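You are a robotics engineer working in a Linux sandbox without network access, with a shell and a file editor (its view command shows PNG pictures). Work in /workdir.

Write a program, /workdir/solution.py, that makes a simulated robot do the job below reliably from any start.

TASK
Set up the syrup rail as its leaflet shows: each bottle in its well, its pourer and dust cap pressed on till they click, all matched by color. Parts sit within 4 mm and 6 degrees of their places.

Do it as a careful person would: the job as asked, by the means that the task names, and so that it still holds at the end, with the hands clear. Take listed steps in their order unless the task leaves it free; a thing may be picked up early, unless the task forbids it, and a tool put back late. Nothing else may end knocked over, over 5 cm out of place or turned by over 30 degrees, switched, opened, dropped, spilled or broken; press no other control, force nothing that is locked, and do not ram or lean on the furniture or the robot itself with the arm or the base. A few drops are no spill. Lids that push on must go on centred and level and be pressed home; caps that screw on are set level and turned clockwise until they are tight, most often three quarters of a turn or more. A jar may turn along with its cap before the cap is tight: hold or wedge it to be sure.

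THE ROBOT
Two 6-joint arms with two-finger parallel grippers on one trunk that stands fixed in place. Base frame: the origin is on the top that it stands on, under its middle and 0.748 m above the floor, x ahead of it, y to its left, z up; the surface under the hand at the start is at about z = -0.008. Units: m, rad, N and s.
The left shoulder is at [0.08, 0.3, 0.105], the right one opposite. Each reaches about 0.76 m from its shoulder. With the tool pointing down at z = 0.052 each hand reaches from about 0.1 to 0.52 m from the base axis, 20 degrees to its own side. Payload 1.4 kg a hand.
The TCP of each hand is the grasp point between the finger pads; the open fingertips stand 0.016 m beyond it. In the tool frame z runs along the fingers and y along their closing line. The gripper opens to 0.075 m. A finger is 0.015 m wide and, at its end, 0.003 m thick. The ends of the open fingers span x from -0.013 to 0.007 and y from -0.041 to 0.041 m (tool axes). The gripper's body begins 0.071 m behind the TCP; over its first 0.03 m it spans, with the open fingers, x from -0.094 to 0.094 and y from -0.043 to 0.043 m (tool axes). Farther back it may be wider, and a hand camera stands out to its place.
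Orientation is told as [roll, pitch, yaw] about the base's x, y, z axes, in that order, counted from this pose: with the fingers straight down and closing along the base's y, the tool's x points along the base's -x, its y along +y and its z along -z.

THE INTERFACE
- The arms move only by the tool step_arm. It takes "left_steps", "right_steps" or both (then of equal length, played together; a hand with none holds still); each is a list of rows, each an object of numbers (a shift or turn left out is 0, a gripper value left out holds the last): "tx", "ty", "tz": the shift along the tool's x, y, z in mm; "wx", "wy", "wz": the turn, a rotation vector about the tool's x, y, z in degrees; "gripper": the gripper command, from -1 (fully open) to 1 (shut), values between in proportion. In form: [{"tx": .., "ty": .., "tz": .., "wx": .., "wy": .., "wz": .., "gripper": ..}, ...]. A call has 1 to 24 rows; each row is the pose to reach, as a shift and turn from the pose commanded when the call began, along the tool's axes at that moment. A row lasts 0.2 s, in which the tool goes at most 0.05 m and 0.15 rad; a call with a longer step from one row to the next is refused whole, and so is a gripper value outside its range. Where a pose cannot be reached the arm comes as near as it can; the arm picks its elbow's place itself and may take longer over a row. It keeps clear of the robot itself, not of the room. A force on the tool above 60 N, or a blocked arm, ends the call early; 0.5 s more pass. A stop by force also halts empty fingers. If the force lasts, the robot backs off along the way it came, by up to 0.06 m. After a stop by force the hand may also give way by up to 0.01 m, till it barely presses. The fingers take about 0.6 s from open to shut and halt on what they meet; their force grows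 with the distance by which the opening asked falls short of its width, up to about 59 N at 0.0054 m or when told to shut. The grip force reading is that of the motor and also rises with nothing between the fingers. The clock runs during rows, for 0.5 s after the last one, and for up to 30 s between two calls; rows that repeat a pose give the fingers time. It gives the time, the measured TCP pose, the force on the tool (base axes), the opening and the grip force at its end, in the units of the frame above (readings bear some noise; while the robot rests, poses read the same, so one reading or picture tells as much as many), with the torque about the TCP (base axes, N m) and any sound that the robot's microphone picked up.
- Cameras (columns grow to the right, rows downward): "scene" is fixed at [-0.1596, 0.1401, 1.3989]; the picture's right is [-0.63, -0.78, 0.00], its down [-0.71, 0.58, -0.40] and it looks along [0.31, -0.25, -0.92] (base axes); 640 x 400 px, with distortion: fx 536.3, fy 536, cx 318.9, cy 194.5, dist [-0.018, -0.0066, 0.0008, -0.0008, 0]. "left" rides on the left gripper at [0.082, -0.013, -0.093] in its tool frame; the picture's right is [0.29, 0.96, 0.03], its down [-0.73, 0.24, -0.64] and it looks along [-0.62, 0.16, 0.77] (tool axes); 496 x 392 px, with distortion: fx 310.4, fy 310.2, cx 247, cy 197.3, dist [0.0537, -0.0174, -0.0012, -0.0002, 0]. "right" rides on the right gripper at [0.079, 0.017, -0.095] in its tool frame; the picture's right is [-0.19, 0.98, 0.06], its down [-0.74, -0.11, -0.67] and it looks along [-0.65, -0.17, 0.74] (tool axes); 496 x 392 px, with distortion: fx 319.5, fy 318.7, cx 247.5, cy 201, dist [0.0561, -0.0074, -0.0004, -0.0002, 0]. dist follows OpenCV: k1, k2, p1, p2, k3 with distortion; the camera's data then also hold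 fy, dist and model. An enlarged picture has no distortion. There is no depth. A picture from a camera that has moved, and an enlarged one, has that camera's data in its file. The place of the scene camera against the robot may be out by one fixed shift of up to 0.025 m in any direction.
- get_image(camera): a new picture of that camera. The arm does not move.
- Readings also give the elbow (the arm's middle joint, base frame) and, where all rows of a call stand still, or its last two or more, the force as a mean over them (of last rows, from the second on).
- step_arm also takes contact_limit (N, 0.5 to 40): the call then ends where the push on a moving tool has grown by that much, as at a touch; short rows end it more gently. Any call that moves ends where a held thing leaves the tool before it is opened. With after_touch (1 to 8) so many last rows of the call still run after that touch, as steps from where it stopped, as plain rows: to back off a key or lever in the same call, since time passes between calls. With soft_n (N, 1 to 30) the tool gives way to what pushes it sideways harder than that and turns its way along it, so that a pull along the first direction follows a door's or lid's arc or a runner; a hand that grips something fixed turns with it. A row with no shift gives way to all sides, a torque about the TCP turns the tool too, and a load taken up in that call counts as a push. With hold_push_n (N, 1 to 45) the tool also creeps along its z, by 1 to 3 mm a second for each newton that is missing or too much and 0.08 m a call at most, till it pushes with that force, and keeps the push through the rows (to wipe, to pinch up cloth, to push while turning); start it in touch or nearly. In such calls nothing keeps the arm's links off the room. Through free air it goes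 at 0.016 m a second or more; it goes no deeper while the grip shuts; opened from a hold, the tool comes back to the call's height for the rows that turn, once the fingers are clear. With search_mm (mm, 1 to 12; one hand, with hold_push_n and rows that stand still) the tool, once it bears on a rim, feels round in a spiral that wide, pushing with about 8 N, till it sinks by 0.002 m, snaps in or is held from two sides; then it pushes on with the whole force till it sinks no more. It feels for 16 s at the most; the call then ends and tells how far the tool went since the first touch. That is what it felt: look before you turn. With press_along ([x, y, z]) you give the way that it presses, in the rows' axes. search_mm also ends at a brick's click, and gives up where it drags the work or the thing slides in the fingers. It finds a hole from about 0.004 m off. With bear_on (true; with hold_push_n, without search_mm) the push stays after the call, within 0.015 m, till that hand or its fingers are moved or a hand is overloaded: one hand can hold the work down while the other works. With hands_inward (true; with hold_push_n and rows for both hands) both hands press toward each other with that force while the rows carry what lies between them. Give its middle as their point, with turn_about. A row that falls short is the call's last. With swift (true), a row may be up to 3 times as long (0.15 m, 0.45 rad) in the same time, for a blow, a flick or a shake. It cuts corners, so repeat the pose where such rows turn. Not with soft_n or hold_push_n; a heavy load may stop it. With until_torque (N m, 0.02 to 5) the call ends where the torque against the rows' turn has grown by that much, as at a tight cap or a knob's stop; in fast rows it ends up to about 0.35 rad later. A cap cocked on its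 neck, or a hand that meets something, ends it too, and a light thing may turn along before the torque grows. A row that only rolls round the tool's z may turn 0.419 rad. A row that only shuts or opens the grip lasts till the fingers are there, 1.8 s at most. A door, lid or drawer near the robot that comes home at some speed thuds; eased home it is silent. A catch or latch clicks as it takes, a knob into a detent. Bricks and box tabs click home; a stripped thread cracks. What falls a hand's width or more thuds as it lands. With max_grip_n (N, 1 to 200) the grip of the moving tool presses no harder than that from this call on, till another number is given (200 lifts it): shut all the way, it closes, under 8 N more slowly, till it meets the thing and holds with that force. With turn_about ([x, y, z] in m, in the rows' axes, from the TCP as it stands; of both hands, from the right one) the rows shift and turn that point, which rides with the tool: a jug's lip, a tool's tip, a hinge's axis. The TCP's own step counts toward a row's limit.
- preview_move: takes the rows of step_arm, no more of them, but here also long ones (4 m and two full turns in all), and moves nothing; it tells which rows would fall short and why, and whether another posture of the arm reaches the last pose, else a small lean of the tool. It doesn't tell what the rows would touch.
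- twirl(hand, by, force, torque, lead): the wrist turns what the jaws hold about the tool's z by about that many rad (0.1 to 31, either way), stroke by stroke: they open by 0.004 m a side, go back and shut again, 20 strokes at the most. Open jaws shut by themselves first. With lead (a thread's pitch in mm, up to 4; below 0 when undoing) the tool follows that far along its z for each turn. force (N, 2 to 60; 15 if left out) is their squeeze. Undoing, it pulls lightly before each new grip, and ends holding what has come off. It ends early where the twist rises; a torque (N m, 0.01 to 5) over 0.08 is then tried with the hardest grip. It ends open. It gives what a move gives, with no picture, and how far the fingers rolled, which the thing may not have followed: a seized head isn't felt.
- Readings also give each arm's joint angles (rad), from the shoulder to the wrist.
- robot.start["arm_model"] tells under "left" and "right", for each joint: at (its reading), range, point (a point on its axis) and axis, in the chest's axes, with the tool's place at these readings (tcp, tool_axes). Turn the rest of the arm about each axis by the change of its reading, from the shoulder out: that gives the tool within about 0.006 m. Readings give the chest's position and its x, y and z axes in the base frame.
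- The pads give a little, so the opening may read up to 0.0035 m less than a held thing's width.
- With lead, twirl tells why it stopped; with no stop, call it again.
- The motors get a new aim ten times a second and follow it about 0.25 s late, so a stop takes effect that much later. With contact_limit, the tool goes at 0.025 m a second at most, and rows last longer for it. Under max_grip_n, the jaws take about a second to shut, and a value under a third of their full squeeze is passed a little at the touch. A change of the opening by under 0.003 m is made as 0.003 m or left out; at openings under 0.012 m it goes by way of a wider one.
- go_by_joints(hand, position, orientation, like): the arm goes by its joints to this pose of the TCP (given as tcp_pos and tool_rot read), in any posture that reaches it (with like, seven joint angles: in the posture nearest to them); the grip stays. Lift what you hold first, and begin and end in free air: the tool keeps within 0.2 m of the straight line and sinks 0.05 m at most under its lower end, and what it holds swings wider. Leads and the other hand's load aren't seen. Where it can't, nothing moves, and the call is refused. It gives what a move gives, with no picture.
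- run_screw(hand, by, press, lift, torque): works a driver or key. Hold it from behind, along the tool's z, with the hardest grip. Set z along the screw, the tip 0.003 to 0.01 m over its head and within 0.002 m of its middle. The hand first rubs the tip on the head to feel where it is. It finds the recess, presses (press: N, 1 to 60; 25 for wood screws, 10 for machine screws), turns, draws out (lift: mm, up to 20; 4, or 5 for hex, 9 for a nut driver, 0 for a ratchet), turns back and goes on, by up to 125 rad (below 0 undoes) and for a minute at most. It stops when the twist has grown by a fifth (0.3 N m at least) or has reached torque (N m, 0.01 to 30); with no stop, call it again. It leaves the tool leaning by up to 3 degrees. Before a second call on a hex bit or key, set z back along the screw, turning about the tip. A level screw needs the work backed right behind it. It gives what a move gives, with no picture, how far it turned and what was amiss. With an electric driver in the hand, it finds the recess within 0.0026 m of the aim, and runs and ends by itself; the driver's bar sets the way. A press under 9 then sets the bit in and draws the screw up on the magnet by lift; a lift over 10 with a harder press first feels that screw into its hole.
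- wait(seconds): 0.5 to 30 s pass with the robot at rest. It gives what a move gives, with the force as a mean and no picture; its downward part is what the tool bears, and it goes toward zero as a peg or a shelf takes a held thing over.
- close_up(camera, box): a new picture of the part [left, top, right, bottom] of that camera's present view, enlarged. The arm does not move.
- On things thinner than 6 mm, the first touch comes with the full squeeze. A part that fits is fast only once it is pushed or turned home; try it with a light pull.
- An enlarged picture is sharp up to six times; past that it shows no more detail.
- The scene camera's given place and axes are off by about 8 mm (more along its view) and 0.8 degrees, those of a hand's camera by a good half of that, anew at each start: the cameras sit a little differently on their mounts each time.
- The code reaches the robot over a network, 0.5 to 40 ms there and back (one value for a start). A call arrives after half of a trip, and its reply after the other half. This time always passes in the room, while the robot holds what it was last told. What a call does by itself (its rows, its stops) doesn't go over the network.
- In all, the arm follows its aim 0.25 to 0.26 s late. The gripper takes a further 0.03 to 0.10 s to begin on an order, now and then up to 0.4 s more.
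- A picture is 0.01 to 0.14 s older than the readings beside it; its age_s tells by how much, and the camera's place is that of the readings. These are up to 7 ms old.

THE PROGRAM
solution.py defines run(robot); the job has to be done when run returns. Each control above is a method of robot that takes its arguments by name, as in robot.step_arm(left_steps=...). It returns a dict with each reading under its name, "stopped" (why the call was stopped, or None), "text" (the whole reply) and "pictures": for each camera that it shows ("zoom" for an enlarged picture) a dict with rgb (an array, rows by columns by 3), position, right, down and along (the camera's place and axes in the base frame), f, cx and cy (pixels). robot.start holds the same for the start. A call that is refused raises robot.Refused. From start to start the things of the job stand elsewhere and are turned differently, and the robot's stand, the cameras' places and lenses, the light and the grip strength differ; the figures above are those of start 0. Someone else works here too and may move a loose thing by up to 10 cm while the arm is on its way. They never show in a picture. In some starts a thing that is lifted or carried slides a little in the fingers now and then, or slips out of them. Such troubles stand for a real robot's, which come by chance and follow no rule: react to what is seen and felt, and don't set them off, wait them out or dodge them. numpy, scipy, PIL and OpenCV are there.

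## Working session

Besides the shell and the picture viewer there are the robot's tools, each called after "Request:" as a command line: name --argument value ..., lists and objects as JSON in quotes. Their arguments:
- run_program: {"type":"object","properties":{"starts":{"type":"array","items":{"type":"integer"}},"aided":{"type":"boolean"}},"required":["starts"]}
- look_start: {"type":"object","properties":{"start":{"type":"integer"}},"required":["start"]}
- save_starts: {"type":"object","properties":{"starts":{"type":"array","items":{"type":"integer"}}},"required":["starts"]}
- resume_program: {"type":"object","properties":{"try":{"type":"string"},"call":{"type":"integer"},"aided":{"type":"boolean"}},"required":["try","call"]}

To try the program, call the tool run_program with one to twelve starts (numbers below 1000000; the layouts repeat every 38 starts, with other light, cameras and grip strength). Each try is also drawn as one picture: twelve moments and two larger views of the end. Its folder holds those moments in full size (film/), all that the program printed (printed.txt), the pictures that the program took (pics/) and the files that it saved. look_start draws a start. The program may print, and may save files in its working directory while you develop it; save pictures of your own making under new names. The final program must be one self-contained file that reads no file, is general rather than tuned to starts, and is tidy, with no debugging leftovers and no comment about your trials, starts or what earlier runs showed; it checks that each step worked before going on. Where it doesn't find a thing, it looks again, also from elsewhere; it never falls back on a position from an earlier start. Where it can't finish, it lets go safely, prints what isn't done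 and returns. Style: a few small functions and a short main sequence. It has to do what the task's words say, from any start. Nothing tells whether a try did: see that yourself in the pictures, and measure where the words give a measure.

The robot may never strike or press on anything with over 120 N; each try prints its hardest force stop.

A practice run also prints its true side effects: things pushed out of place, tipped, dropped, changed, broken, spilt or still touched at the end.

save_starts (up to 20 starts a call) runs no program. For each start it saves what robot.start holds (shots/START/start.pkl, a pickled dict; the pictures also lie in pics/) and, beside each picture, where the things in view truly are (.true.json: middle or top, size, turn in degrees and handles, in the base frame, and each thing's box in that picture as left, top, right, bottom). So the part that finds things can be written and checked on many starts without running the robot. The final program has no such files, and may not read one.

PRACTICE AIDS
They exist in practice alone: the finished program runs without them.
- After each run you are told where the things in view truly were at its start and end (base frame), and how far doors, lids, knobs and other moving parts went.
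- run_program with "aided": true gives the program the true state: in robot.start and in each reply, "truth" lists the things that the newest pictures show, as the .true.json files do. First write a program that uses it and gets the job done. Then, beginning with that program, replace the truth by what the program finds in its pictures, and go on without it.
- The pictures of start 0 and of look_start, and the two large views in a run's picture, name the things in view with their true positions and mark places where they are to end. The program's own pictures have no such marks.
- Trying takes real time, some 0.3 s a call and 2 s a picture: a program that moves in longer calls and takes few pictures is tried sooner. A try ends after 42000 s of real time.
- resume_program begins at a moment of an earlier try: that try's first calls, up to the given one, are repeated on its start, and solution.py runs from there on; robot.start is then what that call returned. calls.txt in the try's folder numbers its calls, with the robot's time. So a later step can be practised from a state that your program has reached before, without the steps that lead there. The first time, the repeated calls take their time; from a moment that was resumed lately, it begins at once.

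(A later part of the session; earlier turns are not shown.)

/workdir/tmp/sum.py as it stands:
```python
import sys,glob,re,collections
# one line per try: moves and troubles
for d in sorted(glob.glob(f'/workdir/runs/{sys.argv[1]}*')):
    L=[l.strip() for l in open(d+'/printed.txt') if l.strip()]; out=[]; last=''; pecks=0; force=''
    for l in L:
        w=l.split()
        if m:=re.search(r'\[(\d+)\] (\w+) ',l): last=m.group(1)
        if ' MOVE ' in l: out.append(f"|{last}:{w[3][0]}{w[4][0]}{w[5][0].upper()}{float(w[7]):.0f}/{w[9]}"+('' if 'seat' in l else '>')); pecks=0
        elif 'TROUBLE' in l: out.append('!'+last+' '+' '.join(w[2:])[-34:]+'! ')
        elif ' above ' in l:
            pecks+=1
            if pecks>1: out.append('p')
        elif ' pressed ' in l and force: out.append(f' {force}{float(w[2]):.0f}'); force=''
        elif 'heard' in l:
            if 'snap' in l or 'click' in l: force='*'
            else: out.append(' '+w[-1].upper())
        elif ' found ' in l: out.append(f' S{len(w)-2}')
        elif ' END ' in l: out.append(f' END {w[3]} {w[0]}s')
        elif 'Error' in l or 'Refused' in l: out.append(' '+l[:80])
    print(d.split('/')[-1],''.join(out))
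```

Request:
run_program --starts '[1,8,16,17,21,22,23,24,25,27]' --aided true

```text
start 1: the program ran to its end; ended at 1808 s after 1386 calls; force stops 0; side effects: none; picture: runs/030_start1/film.png
truly, at the start (base frame, m): syrup rail middle [0.286, -0.234, 0.02], turned -45.0 degrees; mint bottle middle [0.386, 0.0, 0.072], turned 7.0 degrees; grenadine bottle middle [0.244, 0.175, 0.064], turned 70.0 degrees; curacao bottle middle [0.289, 0.092, 0.072], turned -179.0 degrees; green pourer middle [0.427, -0.638, 0.011], turned -55.0 degrees; green dust cap middle [0.207, -0.512, 0.012], turned -59.0 degrees; red pourer middle [0.377, -0.504, 0.019], turned -23.0 degrees; red dust cap middle [0.216, -0.579, 0.013], turned -62.0 degrees; yellow pourer middle [0.348, -0.661, 0.011], turned 0.0 degrees; yellow dust cap middle [0.19, -0.38, 0.005], turned 63.0 degrees; blue pourer middle [0.297, -0.533, 0.019], turned -47.0 degrees; blue dust cap middle [0.181, -0.554, 0.013], turned -38.0 degrees; folded green t-shirt middle [0.015, -0.792, 0.026]; folded green t-shirt middle [0.023, -0.793, 0.007]; pourer board middle [0.272, -0.546, 0.011], turned -104.0 degrees; syrup bottle board middle [0.36, 0.064, 0.005], turned -114.0 degrees
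truly, at the end (base frame, m): syrup rail middle [0.286, -0.234, 0.02], turned -45.0 degrees; mint bottle middle [0.213, -0.162, 0.076], turned -111.0 degrees; grenadine bottle middle [0.261, -0.21, 0.076], turned 134.0 degrees; honey bottle middle [0.311, -0.259, 0.076], turned 121.0 degrees; curacao bottle middle [0.359, -0.307, 0.076], turned 135.0 degrees; green pourer middle [0.213, -0.162, 0.156], turned 1.0 degrees; green dust cap middle [0.213, -0.162, 0.179], turned 61.0 degrees; red pourer middle [0.261, -0.21, 0.156], turned 40.0 degrees; red dust cap middle [0.261, -0.21, 0.179], turned 73.0 degrees; yellow pourer middle [0.311, -0.259, 0.156], turned -168.0 degrees; yellow dust cap middle [0.311, -0.259, 0.179], turned -127.0 degrees; blue pourer middle [0.359, -0.307, 0.156], turned -132.0 degrees; blue dust cap middle [0.359, -0.307, 0.179], turned -133.0 degrees; pourer board middle [0.272, -0.546, 0.011], turned -104.0 degrees; syrup rail leaflet middle [0.549, -0.24, 0.13], turned -95.0 degrees; syrup bottle board middle [0.36, 0.064, 0.005], turned -114.0 degrees

start 8: the program ran to its end; ended at 1849 s after 1364 calls; force stops 0; side effects: none; picture: runs/030_start8/film.png
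truly, at the start (base frame, m): syrup rail middle [0.279, -0.167, 0.015], turned -86.0 degrees; grenadine bottle middle [0.21, 0.182, 0.07], turned -27.0 degrees; honey bottle middle [0.361, 0.207, 0.07], turned -132.0 degrees; curacao bottle middle [0.241, 0.12, 0.07], turned -38.0 degrees; green pourer middle [0.347, -0.522, 0.036], turned 28.0 degrees; green dust cap middle [0.266, -0.415, 0.007], turned 31.0 degrees; red pourer middle [0.317, -0.389, 0.014], turned 150.0 degrees; red dust cap middle [0.206, -0.525, 0.007], turned -43.0 degrees; yellow pourer middle [0.362, -0.609, 0.014], turned -45.0 degrees; yellow dust cap middle [0.225, -0.365, 0.007], turned -125.0 degrees; blue pourer middle [0.308, -0.472, 0.014], turned -130.0 degrees; blue dust cap middle [0.256, -0.487, 0.007], turned -122.0 degrees; pourer board middle [0.298, -0.486, 0.006], turned -96.0 degrees; syrup bottle board middle [0.301, 0.164, -0.001], turned -99.0 degrees; folded green t-shirt middle [0.061, -0.818, 0.0]; folded green t-shirt middle [0.063, -0.827, 0.019]
truly, at the end (base frame, m): syrup rail middle [0.279, -0.167, 0.015], turned -86.0 degrees; mint bottle middle [0.272, -0.056, 0.074], turned 27.0 degrees; honey bottle middle [0.281, -0.204, 0.074], turned -160.0 degrees; curacao bottle middle [0.287, -0.276, 0.074], turned 22.0 degrees; green dust cap middle [0.272, -0.056, 0.185], turned -176.0 degrees; red pourer middle [0.275, -0.129, 0.161], turned -151.0 degrees; red dust cap middle [0.275, -0.129, 0.185], turned -172.0 degrees; yellow pourer middle [0.281, -0.204, 0.161], turned -105.0 degrees; yellow dust cap middle [0.281, -0.204, 0.185], turned 169.0 degrees; blue pourer middle [0.287, -0.276, 0.161], turned 134.0 degrees; blue dust cap middle [0.287, -0.276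, 0.185], turned 174.0 degrees; pourer board middle [0.298, -0.486, 0.006], turned -96.0 degrees; syrup bottle board middle [0.301, 0.163, -0.001], turned -99.0 degrees; syrup rail leaflet middle [0.542, -0.217, 0.115], turned -93.0 degrees

start 16: the program ran to its end; ended at 1746 s after 1259 calls; force stops 0; side effects: none; picture: runs/030_start16/film.png
truly, at the start (base frame, m): syrup rail middle [0.28, -0.149, 0.018], turned -89.0 degrees; mint bottle middle [0.439, 0.022, 0.042], turned -90.0 degrees; grenadine bottle middle [0.119, 0.099, 0.018], turned 93.0 degrees; honey bottle middle [0.236, 0.072, 0.071], turned -100.0 degrees; curacao bottle middle [0.395, 0.305, 0.018], turned -3.0 degrees; green pourer middle [0.324, -0.49, 0.037], turned -158.0 degrees; green dust cap middle [0.289, -0.405, 0.011], turned -121.0 degrees; red pourer middle [0.378, -0.344, 0.017], turned -170.0 degrees; red dust cap middle [0.178, -0.575, 0.003], turned -24.0 degrees; yellow pourer middle [0.372, -0.549, 0.018], turned 164.0 degrees; yellow dust cap middle [0.232, -0.371, 0.011], turned 48.0 degrees; blue pourer middle [0.389, -0.429, 0.017], turned 32.0 degrees; blue dust cap middle [0.176, -0.513, 0.003], turned 17.0 degrees; syrup rail leaflet middle [0.557, -0.162, 0.128], turned -94.0 degrees; pourer board middle [0.302, -0.452, 0.01], turned -96.0 degrees; syrup bottle board middle [0.289, 0.118, 0.004], turned -94.0 degrees
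truly, at the end (base frame, m): syrup rail middle [0.28, -0.149, 0.018], turned -89.0 degrees; mint bottle middle [0.279, -0.045, 0.075], turned -92.0 degrees; grenadine bottle middle [0.279, -0.115, 0.075], turned -46.0 degrees; honey bottle middle [0.282, -0.185, 0.075], turned -18.0 degrees; curacao bottle middle [0.282, -0.253, 0.075], turned -98.0 degrees; red pourer middle [0.279, -0.115, 0.157], turned 144.0 degrees; red dust cap middle [0.279, -0.115, 0.18], turned 157.0 degrees; yellow pourer middle [0.282, -0.185, 0.157], turned 111.0 degrees; yellow dust cap middle [0.282, -0.185, 0.18], turned 157.0 degrees; blue pourer middle [0.282, -0.253, 0.157], turned 142.0 degrees; blue dust cap middle [0.282, -0.253, 0.18], turned 143.0 degrees; pourer board middle [0.302, -0.452, 0.01], turned -96.0 degrees; syrup bottle board middle [0.289, 0.118, 0.004], turned -94.0 degrees; syrup rail leaflet middle [0.557, -0.162, 0.128], turned -94.0 degrees

start 17: the program ran to its end; ended at 1683 s after 1294 calls; force stops 0; side effects: none; picture: runs/030_start17/film.png
truly, at the start (base frame, m): syrup rail middle [0.331, -0.167, 0.019], turned -91.0 degrees; mint bottle middle [0.438, -0.092, 0.018], turned -177.0 degrees; grenadine bottle middle [0.179, 0.168, 0.018], turned -82.0 degrees; honey bottle middle [0.307, 0.042, 0.068], turned -84.0 degrees; curacao bottle middle [0.533, 0.155, 0.02], turned -89.0 degrees; green pourer middle [0.407, -0.575, 0.011], turned 122.0 degrees; green dust cap middle [0.218, -0.603, 0.012], turned -3.0 degrees; red pourer middle [0.392, -0.402, 0.011], turned -43.0 degrees; red dust cap middle [0.208, -0.45, 0.012], turned 29.0 degrees; yellow pourer middle [0.4, -0.652, 0.011], turned 173.0 degrees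; yellow dust cap middle [0.215, -0.402, 0.012], turned 24.0 degrees; blue pourer middle [0.452, -0.465, 0.014], turned 168.0 degrees; blue dust cap middle [0.224, -0.558, 0.012], turned 53.0 degrees; pourer board middle [0.287, -0.509, 0.011], turned -90.0 degrees; syrup bottle board middle [0.353, 0.089, 0.005], turned -90.0 degrees; folded green t-shirt middle [0.088, -0.837, 0.007]
truly, at the end (base frame, m): syrup rail middle [0.331, -0.167, 0.019], turned -91.0 degrees; mint bottle middle [0.334, -0.069, 0.072], turned -145.0 degrees; grenadine bottle middle [0.333, -0.134, 0.072], turned 29.0 degrees; honey bottle middle [0.331, -0.199, 0.072], turned -32.0 degrees; curacao bottle middle [0.33, -0.266, 0.072], turned -156.0 degrees; green pourer middle [0.334, -0.069, 0.149], turned 130.0 degrees; green dust cap middle [0.334, -0.069, 0.171], turned -148.0 degrees; red pourer middle [0.333, -0.134, 0.149], turned 148.0 degrees; red dust cap middle [0.333, -0.134, 0.171], turned -16.0 degrees; yellow pourer middle [0.331, -0.199, 0.149], turned 166.0 degrees; yellow dust cap middle [0.331, -0.199, 0.171], turned 154.0 degrees; blue pourer middle [0.33, -0.266, 0.149], turned 141.0 degrees; blue dust cap middle [0.33, -0.266, 0.171], turned 151.0 degrees; pourer board middle [0.288, -0.509, 0.011], turned -90.0 degrees; syrup rail leaflet middle [0.574, -0.288, 0.127], turned -95.0 degrees; syrup bottle board middle [0.353, 0.089, 0.005], turned -90.0 degrees

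start 21: the program ran to its end; ended at 1744 s after 1316 calls; force stops 0; side effects: none; picture: runs/030_start21/film.png
truly, at the start (base frame, m): syrup rail middle [0.332, -0.016, 0.017], turned -151.0 degrees; mint bottle middle [0.32, 0.212, 0.067], turned 141.0 degrees; grenadine bottle middle [0.19, 0.3, 0.06], turned -123.0 degrees; honey bottle middle [0.39, 0.327, 0.067], turned -71.0 degrees; curacao bottle middle [0.412, 0.235, 0.067], turned 11.0 degrees; green pourer middle [0.519, -0.368, 0.008], turned 4.0 degrees; green dust cap middle [0.267, -0.332, 0.01], turned 108.0 degrees; red pourer middle [0.475, -0.222, 0.009], turned -151.0 degrees; red dust cap middle [0.336, -0.426, 0.01], turned 136.0 degrees; yellow pourer middle [0.402, -0.397, 0.016], turned 126.0 degrees; yellow dust cap middle [0.237, -0.29, 0.006], turned -156.0 degrees; blue pourer middle [0.401, -0.287, 0.036], turned 143.0 degrees; blue dust cap middle [0.313, -0.4, 0.01], turned -179.0 degrees; pourer board middle [0.367, -0.331, 0.009], turned -68.0 degrees; syrup bottle board middle [0.355, 0.27, 0.003], turned -76.0 degrees; syrup rail leaflet middle [0.594, -0.03, 0.122], turned -83.0 degrees
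truly, at the end (base frame, m): syrup rail middle [0.332, -0.016, 0.017], turned -151.0 degrees; mint bottle middle [0.42, 0.032, 0.071], turned 128.0 degrees; grenadine bottle middle [0.361, 0.0, 0.071], turned -144.0 degrees; honey bottle middle [0.303, -0.031, 0.071], turned -54.0 degrees; curacao bottle middle [0.245, -0.065, 0.071], turned 2.0 degrees; green pourer middle [0.42, 0.032, 0.149], turned 22.0 degrees; green dust cap middle [0.42, 0.032, 0.172], turned -136.0 degrees; red pourer middle [0.361, 0.0, 0.149], turned 144.0 degrees; red dust cap middle [0.361, 0.0, 0.172], turned -97.0 degrees; yellow pourer middle [0.303, -0.031, 0.149], turned -112.0 degrees; yellow dust cap middle [0.303, -0.031, 0.172], turned -71.0 degrees; blue pourer middle [0.245, -0.065, 0.149], turned -134.0 degrees; blue dust cap middle [0.245, -0.065, 0.172], turned -22.0 degrees; pourer board middle [0.368, -0.331, 0.009], turned -68.0 degrees; syrup bottle board middle [0.355, 0.27, 0.003], turned -76.0 degrees; folded green t-shirt middle [0.209, -0.685, 0.023]

start 22: the program ran to its end; ended at 1700 s after 1321 calls; force stops 0; side effects: none; picture: runs/030_start22/film.png
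truly, at the start (base frame, m): syrup rail middle [0.352, -0.057, 0.021], turned -79.0 degrees; mint bottle middle [0.264, 0.285, 0.074], turned 88.0 degrees; grenadine bottle middle [0.361, 0.179, 0.074], turned 53.0 degrees; honey bottle middle [0.26, 0.183, 0.074], turned -30.0 degrees; curacao bottle middle [0.342, 0.424, 0.02], turned 4.0 degrees; green pourer middle [0.489, -0.407, 0.02], turned 119.0 degrees; green dust cap middle [0.342, -0.369, 0.013], turned -156.0 degrees; red pourer middle [0.467, -0.233, 0.012], turned 9.0 degrees; red dust cap middle [0.315, -0.52, 0.009], turned -82.0 degrees; yellow pourer middle [0.493, -0.491, 0.02], turned -69.0 degrees; yellow dust cap middle [0.309, -0.318, 0.013], turned 136.0 degrees; blue pourer middle [0.452, -0.348, 0.041], turned 103.0 degrees; blue dust cap middle [0.333, -0.432, 0.013], turned 60.0 degrees; folded green t-shirt middle [0.238, -0.723, 0.026]; folded green t-shirt middle [0.244, -0.716, 0.007]; syrup bottle board middle [0.313, 0.232, 0.006], turned -92.0 degrees
truly, at the end (base frame, m): syrup rail middle [0.352, -0.057, 0.021], turned -79.0 degrees; mint bottle middle [0.332, 0.046, 0.078], turned 160.0 degrees; grenadine bottle middle [0.346, -0.022, 0.078], turned -29.0 degrees; honey bottle middle [0.36, -0.091, 0.078], turned 20.0 degrees; curacao bottle middle [0.372, -0.16, 0.078], turned -178.0 degrees; green pourer middle [0.332, 0.046, 0.162], turned -143.0 degrees; green dust cap middle [0.332, 0.046, 0.186], turned 145.0 degrees; red pourer middle [0.346, -0.022, 0.162], turned 82.0 degrees; red dust cap middle [0.346, -0.022, 0.186], turned 148.0 degrees; yellow pourer middle [0.36, -0.091, 0.162], turned 166.0 degrees; yellow dust cap middle [0.36, -0.091, 0.186], turned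 -159.0 degrees; blue pourer middle [0.372, -0.16, 0.162], turned 12.0 degrees; blue dust cap middle [0.372, -0.16, 0.186], turned 161.0 degrees; pourer board middle [0.404, -0.379, 0.012], turned -87.0 degrees; syrup bottle board middle [0.313, 0.232, 0.006], turned -92.0 degrees; folded green t-shirt middle [0.238, -0.723, 0.026]

start 23: the program ran to its end; ended at 1945 s after 1437 calls; force stops 0; side effects: none; picture: runs/030_start23/film.png
truly, at the start (base frame, m): syrup rail middle [0.353, 0.103, 0.02], turned -82.0 degrees; mint bottle middle [0.52, 0.404, 0.019], turned -85.0 degrees; grenadine bottle middle [0.095, 0.447, 0.019], turned 96.0 degrees; honey bottle middle [0.214, 0.373, 0.077], turned -96.0 degrees; curacao bottle middle [0.326, 0.489, 0.077], turned -109.0 degrees; green pourer middle [0.479, -0.207, 0.019], turned -95.0 degrees; green dust cap middle [0.352, -0.151, 0.012], turned -138.0 degrees; red pourer middle [0.477, -0.059, 0.019], turned 111.0 degrees; red dust cap middle [0.387, -0.28, 0.012], turned 167.0 degrees; yellow pourer middle [0.511, -0.272, 0.019], turned -139.0 degrees; yellow dust cap middle [0.307, -0.106, 0.012], turned 145.0 degrees; blue pourer middle [0.448, -0.164, 0.041], turned 14.0 degrees; blue dust cap middle [0.315, -0.247, 0.012], turned -107.0 degrees; pourer board middle [0.401, -0.206, 0.011], turned -78.0 degrees; syrup bottle board middle [0.313, 0.386, 0.004], turned -87.0 degrees; syrup rail leaflet middle [0.611, 0.134, 0.119], turned -82.0 degrees
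truly, at the end (base frame, m): syrup rail middle [0.353, 0.103, 0.02], turned -82.0 degrees; mint bottle middle [0.337, 0.217, 0.081], turned -142.0 degrees; grenadine bottle middle [0.346, 0.141, 0.081], turned -43.0 degrees; honey bottle middle [0.359, 0.065, 0.081], turned -142.0 degrees; curacao bottle middle [0.367, -0.009, 0.081], turned -174.0 degrees; green pourer middle [0.337, 0.217, 0.17], turned -141.0 degrees; green dust cap middle [0.337, 0.217, 0.196], turned -146.0 degrees; red pourer middle [0.346, 0.141, 0.17], turned -157.0 degrees; red dust cap middle [0.346, 0.141, 0.196], turned -170.0 degrees; yellow pourer middle [0.359, 0.065, 0.17], turned -155.0 degrees; yellow dust cap middle [0.359, 0.065, 0.196], turned -175.0 degrees; blue pourer middle [0.367, -0.009, 0.17], turned 134.0 degrees; blue dust cap middle [0.367, -0.009, 0.196], turned -109.0 degrees; syrup bottle board middle [0.313, 0.386, 0.004], turned -87.0 degrees; folded green t-shirt middle [0.236, -0.578, 0.024]; folded green t-shirt middle [0.236, -0.57, 0.005]

start 24: the program ran to its end; ended at 1778 s after 1362 calls; force stops 0; side effects: none; picture: runs/030_start24/film.png
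truly, at the start (base frame, m): syrup rail middle [0.425, -0.035, 0.013], turned -83.0 degrees; mint bottle middle [0.336, 0.198, 0.062], turned 158.0 degrees; grenadine bottle middle [0.196, 0.213, 0.062], turned 145.0 degrees; honey bottle middle [0.263, 0.097, 0.055], turned 27.0 degrees; curacao bottle middle [0.406, 0.311, 0.055], turned -149.0 degrees; green pourer middle [0.454, -0.329, 0.031], turned -5.0 degrees; green dust cap middle [0.374, -0.328, 0.006], turned -104.0 degrees; red pourer middle [0.489, -0.207, 0.012], turned -14.0 degrees; red dust cap middle [0.413, -0.41, 0.006], turned 131.0 degrees; yellow pourer middle [0.553, -0.432, 0.005], turned 170.0 degrees; yellow dust cap middle [0.283, -0.258, -0.001], turned -35.0 degrees; blue pourer middle [0.515, -0.28, 0.005], turned 56.0 degrees; blue dust cap middle [0.36, -0.392, 0.006], turned 155.0 degrees; pourer board middle [0.422, -0.324, 0.005], turned -78.0 degrees; syrup bottle board middle [0.283, 0.237, -0.001], turned -81.0 degrees; syrup rail leaflet middle [0.585, 0.081, 0.121], turned -80.0 degrees
truly, at the end (base frame, m): syrup rail middle [0.425, -0.035, 0.013], turned -83.0 degrees; mint bottle middle [0.414, 0.061, 0.066], turned 171.0 degrees; grenadine bottle middle [0.423, -0.002, 0.066], turned 177.0 degrees; honey bottle middle [0.43, -0.068, 0.066], turned 122.0 degrees; curacao bottle middle [0.437, -0.132, 0.066], turned -158.0 degrees; green pourer middle [0.414, 0.061, 0.142], turned 46.0 degrees; green dust cap middle [0.414, 0.061, 0.164], turned 58.0 degrees; red pourer middle [0.423, -0.002, 0.142], turned -175.0 degrees; red dust cap middle [0.423, -0.002, 0.164], turned -151.0 degrees; yellow pourer middle [0.43, -0.068, 0.142], turned 119.0 degrees; blue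 pourer middle [0.437, -0.132, 0.142], turned -136.0 degrees; blue dust cap middle [0.437, -0.132, 0.164], turned -147.0 degrees; syrup bottle board middle [0.283, 0.237, -0.001], turned -81.0 degrees; pourer board middle [0.425, -0.328, 0.005], turned -77.0 degrees; folded green t-shirt middle [0.325, -0.7, 0.02]; folded green t-shirt middle [0.324, -0.691, 0.001]

start 25: the program ran to its end; ended at 2049 s after 1593 calls; force stops 0; side effects: none; picture: runs/030_start25/film.png
truly, at the start (base frame, m): syrup rail middle [0.333, 0.062, 0.019], turned -30.0 degrees; mint bottle middle [0.389, 0.32, 0.074], turned -88.0 degrees; grenadine bottle middle [0.235, 0.459, 0.074], turned -17.0 degrees; honey bottle middle [0.238, 0.367, 0.074], turned 45.0 degrees; green pourer middle [0.409, -0.229, 0.019], turned 13.0 degrees; green dust cap middle [0.247, -0.205, 0.004], turned 125.0 degrees; red pourer middle [0.511, -0.172, 0.011], turned 146.0 degrees; red dust cap middle [0.337, -0.341, 0.012], turned 58.0 degrees; yellow pourer middle [0.429, -0.177, 0.04], turned 180.0 degrees; yellow dust cap middle [0.267, -0.089, 0.004], turned -77.0 degrees; blue pourer middle [0.451, -0.294, 0.04], turned 10.0 degrees; blue dust cap middle [0.293, -0.274, 0.012], turned 92.0 degrees; pourer board middle [0.384, -0.216, 0.011], turned -79.0 degrees; syrup bottle board middle [0.336, 0.37, 0.004], turned -88.0 degrees; syrup rail leaflet middle [0.591, 0.127, 0.125], turned -85.0 degrees; green t-shirt middle [0.575, -0.563, 0.037], its own corners (two of the hem, then the upper outer ends) [[0.436, -0.53, -0.002], [0.574, -0.545, -0.003], [0.495, -0.646, -0.001], [0.499, -0.49, -0.003]], the middle of its top edge [0.715, -0.56, 0.005], 13% lying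 open
truly, at the end (base frame, m): syrup rail middle [0.333, 0.062, 0.019], turned -30.0 degrees; mint bottle middle [0.239, 0.116, 0.078], turned -122.0 degrees; grenadine bottle middle [0.302, 0.08, 0.078], turned -33.0 degrees; honey bottle middle [0.364, 0.044, 0.078], turned 36.0 degrees; curacao bottle middle [0.428, 0.009, 0.078], turned 23.0 degrees; green pourer middle [0.239, 0.116, 0.163], turned -154.0 degrees; green dust cap middle [0.239, 0.116, 0.187], turned -72.0 degrees; red pourer middle [0.302, 0.08, 0.163], turned 63.0 degrees; red dust cap middle [0.302, 0.08, 0.187], turned -112.0 degrees; yellow pourer middle [0.364, 0.044, 0.163], turned -165.0 degrees; yellow dust cap middle [0.364, 0.044, 0.187], turned -179.0 degrees; blue pourer middle [0.428, 0.009, 0.163], turned 13.0 degrees; blue dust cap middle [0.428, 0.009, 0.187], turned -136.0 degrees; syrup bottle board middle [0.335, 0.37, 0.004], turned -88.0 degrees; folded green t-shirt middle [0.222, -0.608, 0.024]; folded green t-shirt middle [0.219, -0.599, 0.006]

start 27: the program ran to its end; ended at 2158 s after 1527 calls; force stops 0; side effects: none; picture: runs/030_start27/film.png
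truly, at the start (base frame, m): syrup rail middle [0.309, -0.092, 0.013], turned 105.0 degrees; mint bottle middle [0.447, 0.108, 0.065], turned 57.0 degrees; grenadine bottle middle [0.353, 0.284, 0.065], turned -112.0 degrees; honey bottle middle [0.319, 0.183, 0.065], turned 70.0 degrees; curacao bottle middle [0.49, 0.341, 0.012], turned 154.0 degrees; green pourer middle [0.371, -0.481, 0.012], turned 146.0 degrees; green dust cap middle [0.185, -0.37, -0.002], turned 162.0 degrees; red pourer middle [0.344, -0.275, 0.007], turned 68.0 degrees; red dust cap middle [0.216, -0.482, 0.006], turned 81.0 degrees; yellow pourer middle [0.314, -0.527, 0.012], turned -116.0 degrees; yellow dust cap middle [0.205, -0.26, -0.002], turned -37.0 degrees; blue pourer middle [0.311, -0.381, 0.012], turned -8.0 degrees; blue dust cap middle [0.17, -0.4, -0.002], turned 154.0 degrees; syrup bottle board middle [0.415, 0.169, -0.001], turned -107.0 degrees; pourer board middle [0.302, -0.408, 0.005], turned -98.0 degrees; folded green t-shirt middle [0.015, -0.654, 0.019]
truly, at the end (base frame, m): syrup rail middle [0.309, -0.092, 0.013], turned 105.0 degrees; mint bottle middle [0.337, -0.19, 0.068], turned 2.0 degrees; grenadine bottle middle [0.319, -0.127, 0.068], turned 156.0 degrees; honey bottle middle [0.301, -0.059, 0.068], turned 12.0 degrees; curacao bottle middle [0.283, 0.008, 0.068], turned 130.0 degrees; green pourer middle [0.337, -0.19, 0.149], turned -111.0 degrees; green dust cap middle [0.083, 0.001, -0.002], turned 147.0 degrees; red pourer middle [0.319, -0.127, 0.149], turned -167.0 degrees; red dust cap middle [0.319, -0.127, 0.172], turned -128.0 degrees; yellow pourer middle [0.301, -0.059, 0.149], turned -162.0 degrees; yellow dust cap middle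 [0.301, -0.059, 0.172], turned -138.0 degrees; blue pourer middle [0.283, 0.008, 0.149], turned -170.0 degrees; blue dust cap middle [0.283, 0.008, 0.172], turned 179.0 degrees; pourer board middle [0.302, -0.409, 0.005], turned -98.0 degrees; syrup bottle board middle [0.415, 0.169, -0.001], turned -107.0 degrees; syrup rail leaflet middle [0.583, -0.191, 0.119], turned -99.0 degrees
```

```bash
cd /workdir && python tmp/sum.py 030 2>&1 | tail -80; grep -l "Not finished" runs/030_*/printed.txt; grep "END" runs/030_*/printed.txt
```

```text
030_start1  S12|203:gbL0/35|261:rbR0/35|323:ybR1/40|384:bbR1/20ppp|482:gpR3/-55>|522:gpL1/70|576:gpR3/15 *45|618:rpR2/75>|655:rpL0/55|710:rpR1/25 *41|754:ypR4/-85>|795:ypR1/60|846:ypR1/20 *17|880:bpR2/-90>|918:bpR1/60 *13|977:gcR5/-90>|1015:gcL2/65 *13|1085:rcR6/95>|1124:rcL2/55 *21|1195:ycR6/-105>|1233:ycR2/65|1293:ycR2/20 *17|1329:bcR3/60 *17 END 12 1808s
030_start16  S12|207:gbL2/70|269:rbR4/-65>|313:rbR0/45|373:ybR0/45|435:bbL3/65|493:gpR1/40 *9|554:rpR4/-85>|593:rpL1/70 *9|657:ypR4/-60>|694:ypL1/70 *9|756:bpR5/90>|791:bpR1/55 *9|851:gcR5/-90>|891:gcL2/70 *9|959:rcR5/-90>|998:rcL2/75 *9|1065:ycR6/-90>|1103:ycL2/70 *9|1172:bcR6/95>|1209:bcR2/55 *4 END 12 1746s
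030_start17  S12|188:gbR1/60|247:rbL2/-55!257 the fingers missed the red bottle! |279:ybR0/35|340:bbL5/105>|378:bbL3/75|437:rbL4/-55|491:gpR3/100>|529:gpL0/55 *9|587:rpR4/-90>|626:rpL1/65 *9|692:ypR2/105>|731:ypL0/60 *9|794:bpR4/75>|830:bpR1/60 *9|891:gcR4/80|956:gcR1/20 *29|996:rcR6/-90>!1003 the red cap is not under the hand! |1018:ycR4/65 *13|1087:bcR6/-90>|1125:bcL2/65 *17|1196:rcR7/-100>|1236:rcR3/70 *17 END 12 1683s
030_start21  S12|187:gbL0/35|244:rbR1/65|296:ybL0/35|354:bbL0/35|414:gpR1/70|472:gpL3/20 *37|513:rpR2/100>|548:rpL0/55|606:rpR2/20 *41|647:ypR2/80|703:ypR1/20 *41|747:bpR1/40p *37|826:gcR12/105>|866:gcL2/55 *13|937:rcR4/80 *13|1005:ycR9/-115>|1045:ycR5/65 *13|1117:bcR4/60 THUD!1130 anded pose is now the measured one!  S1|1221:bcR6/-80>|1260:bcL3/75 *17 END 12 1744s
030_start22  S12|189:gbL0/50|252:rbL1/20|312:ybR0/50|373:bbL3/85|427:gpR2/-85>|464:gpR1/70 *17|527:rpR3/-90>!533 e red pourer is not under the hand! |548:ypR2/-80>|586:ypR0/55 *17|651:bpR1/40 *17|724:rpR3/-75>|765:rpR1/65 *22|831:gcR5/-90>|870:gcL2/65|933:gcL2/20 *41|978:rcR6/-115>|1019:rcL3/80|1083:rcR2/20 *33|1123:ycR4/65|1186:ycR1/20 *41|1230:bcR3/75|1292:bcR1/20 *41 END 12 1700s
030_start23  S12|185:gbL3/105>|225:gbL1/65!278 the red bottle cannot be reached! |300:ybL1/20p|365:bbL1/20!421 the red bottle cannot be reached! |449:rbL4/-105>|486:rbR3/85|547:gpR3/-80>|585:gpR1/75|640:gpL1/20 *33|683:rpR2/100>|722:rpR0/55 *21|786:ypR3/100>!795 e fingers missed the yellow pourer! |815:bpR1/40 *13|878:ypR4/95>|920:ypL1/75|976:ypL2/20 *29|1020:gcR4/85|1085:gcL2/25 *33|1125:rcR2/65|1191:rcL3/25 *41|1234:ycR6/-80>|1271:ycL2/75 *21|1344:bcR3/70|1408:bcR4/25 *37 END 12 1945s
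030_start24  S12|190:gbL0/30|246:rbR0/30|309:ybR0/30|373:bbR1/65|434:gpR1/40|495:gpL2/15 *37|537:rpR2/-85>|574:rpR0/55p|642:rpL3/20 *41|686:ypR2/105>|724:ypL1/60|780:ypR2/20 *41|821:bpR4/70|873:bpR1/20 *37|914:gcR6/-90>|952:gcL2/55|1015:gcL2/20 *37|1056:rcR5/70|1122:rcL5/25 *37|1165:ycR2/55|1229:ycR3/20 *37|1269:bcR4/75|1331:bcR2/20 *41 END 12 1778s
030_start25  S12|186:gbL0/50|245:rbL1/15pppppppppppppp|453:ybL1/15|511:bbL3/95>|551:bbR1/55|608:gpR3/-90>|645:gpR0/55|716:rpR2/-75>|755:rpR0/55 *4 *21|819:ypR1/40|878:ypL1/20 *41|920:bpR1/40 *25|983:gcR2/70 *21|1056:rcR9/-90>|1096:rcR2/60 *26|1170:ycL7/75!1179 the fingers missed the yellow cap! |1200:bcR11/100>|1239:bcR2/65|1306:bcL6/30 *33|1345:ycL7/70!1354 the fingers missed the yellow cap! |1375:ycL8/60!1385 the fingers missed the yellow cap! |1405:ycL8/95>!1414 the fingers missed the yellow cap! |1435:ycL8/80!1445 the fingers missed the yellow cap! |1466:ycL8/65!1476 the fingers missed the yellow cap! |1499:ycR7/-90>|1536:ycR1/60 *21 END 12 2049s
030_start27  S12|202:gbR0/35|262:rbL0/35|323:ybL0/35|382:bbL2/75|441:gpR3/70|504:rpR6/-90>|547:rpL4/85 *4|606:rpR1/25 *29|645:ypR4/90>|683:ypR2/75|739:ypR1/25 *33|779:bpR2/65|834:bpR1/25 *29|875:gcR4/65!885 the fingers missed the green cap! |906:rcR4/60|971:rcR1/25 *41|1015:ycR7/73|1080:ycR1/25 *45|1123:bcR5/60|1187:bcR1/20 *41!1226 the green cap is not where it was!  S1|1312:gcL24/-79>!1324 the fingers missed the green cap! |1346:gcL21/-90>!1358 the fingers missed the green cap! |1381:gcL23/-101>!1391 the fingers missed the green cap! |1419:gcL23/-96>!1429 the fingers missed the green cap! |1449:gcL24/-90>!1460 the fingers missed the green cap! |1485:gcL26/-67>!1485 the left arm fell short! |1509:gcL23/-73>!1519 the fingers missed the green cap!  END 11 2158s
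030_start8  S12|193:gbL6/110>|233:gbR1/60|293:rbL1/25|352:ybR0/50|413:bbR0/50|475:gpR1/40!484 he fingers missed the green pourer! |504:rpR3/65|558:rpR1/20 *45|603:ypR4/90>|641:ypR1/65|694:ypR1/20 *37|736:bpR4/-80>|774:bpL1/65|830:bpR2/15 *41|872:gpR1/40|930:gpR1/20 *41|975:gcR3/70 *17|1046:rcR4/75|1107:rcR1/20 *21|1144:ycR9/-90>|1182:ycR5/75|1244:ycR1/25 *21|1283:bcR5/70|1341:bcR2/20 *17 END 12 1849s
runs/030_start27/printed.txt
runs/030_start1/printed.txt: 1808 END done 12 calls 1386 cpu 192.858
runs/030_start16/printed.txt: 1746 END done 12 calls 1259 cpu 272.689
runs/030_start17/printed.txt: 1683 END done 12 calls 1294 cpu 233.478
runs/030_start21/printed.txt: 1744 END done 12 calls 1316 cpu 192.218
runs/030_start22/printed.txt: 1700 END done 12 calls 1321 cpu 196.51
runs/030_start23/printed.txt: 1945 END done 12 calls 1437 cpu 258.28
runs/030_start24/printed.txt: 1778 END done 12 calls 1362 cpu 138.247
runs/030_start25/printed.txt: 2049 END done 12 calls 1593 cpu 207.158
runs/030_start27/printed.txt: 2158 END done 11 calls 1527 cpu 381.032
runs/030_start8/printed.txt: 1849 END done 12 calls 1364 cpu 235.759
```

```bash
cd /workdir; wc -l src/*.py; cat build.sh
```

```text
   440 src/arm.py
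   111 src/calib.py
    77 src/debug.py
    27 src/exp0.py
    54 src/exp1.py
    20 src/exp10.py
    27 src/exp11.py
    15 src/exp12.py
     9 src/exp13.py
    45 src/exp2.py
    73 src/exp3.py
    38 src/exp4.py
    42 src/exp5.py
    67 src/exp6.py
    24 src/exp7.py
    27 src/exp8.py
     8 src/exp9.py
   398 src/job.py
    90 src/kin.py
   167 src/plan.py
   231 src/room.py
   220 src/see.py
   237 src/shapes.py
  2447 total
#!/bin/bash
# usage: build.sh extra...   (development build with logging)
cd /workdir; F="src/kin.py src/arm.py src/shapes.py src/calib.py src/see.py src/room.py"
for f in plan job; do [ -f src/$f.py ] && F="$F src/$f.py"; done
cat $F src/debug.py "$@" > solution.py && python3 -m py_compile solution.py
```

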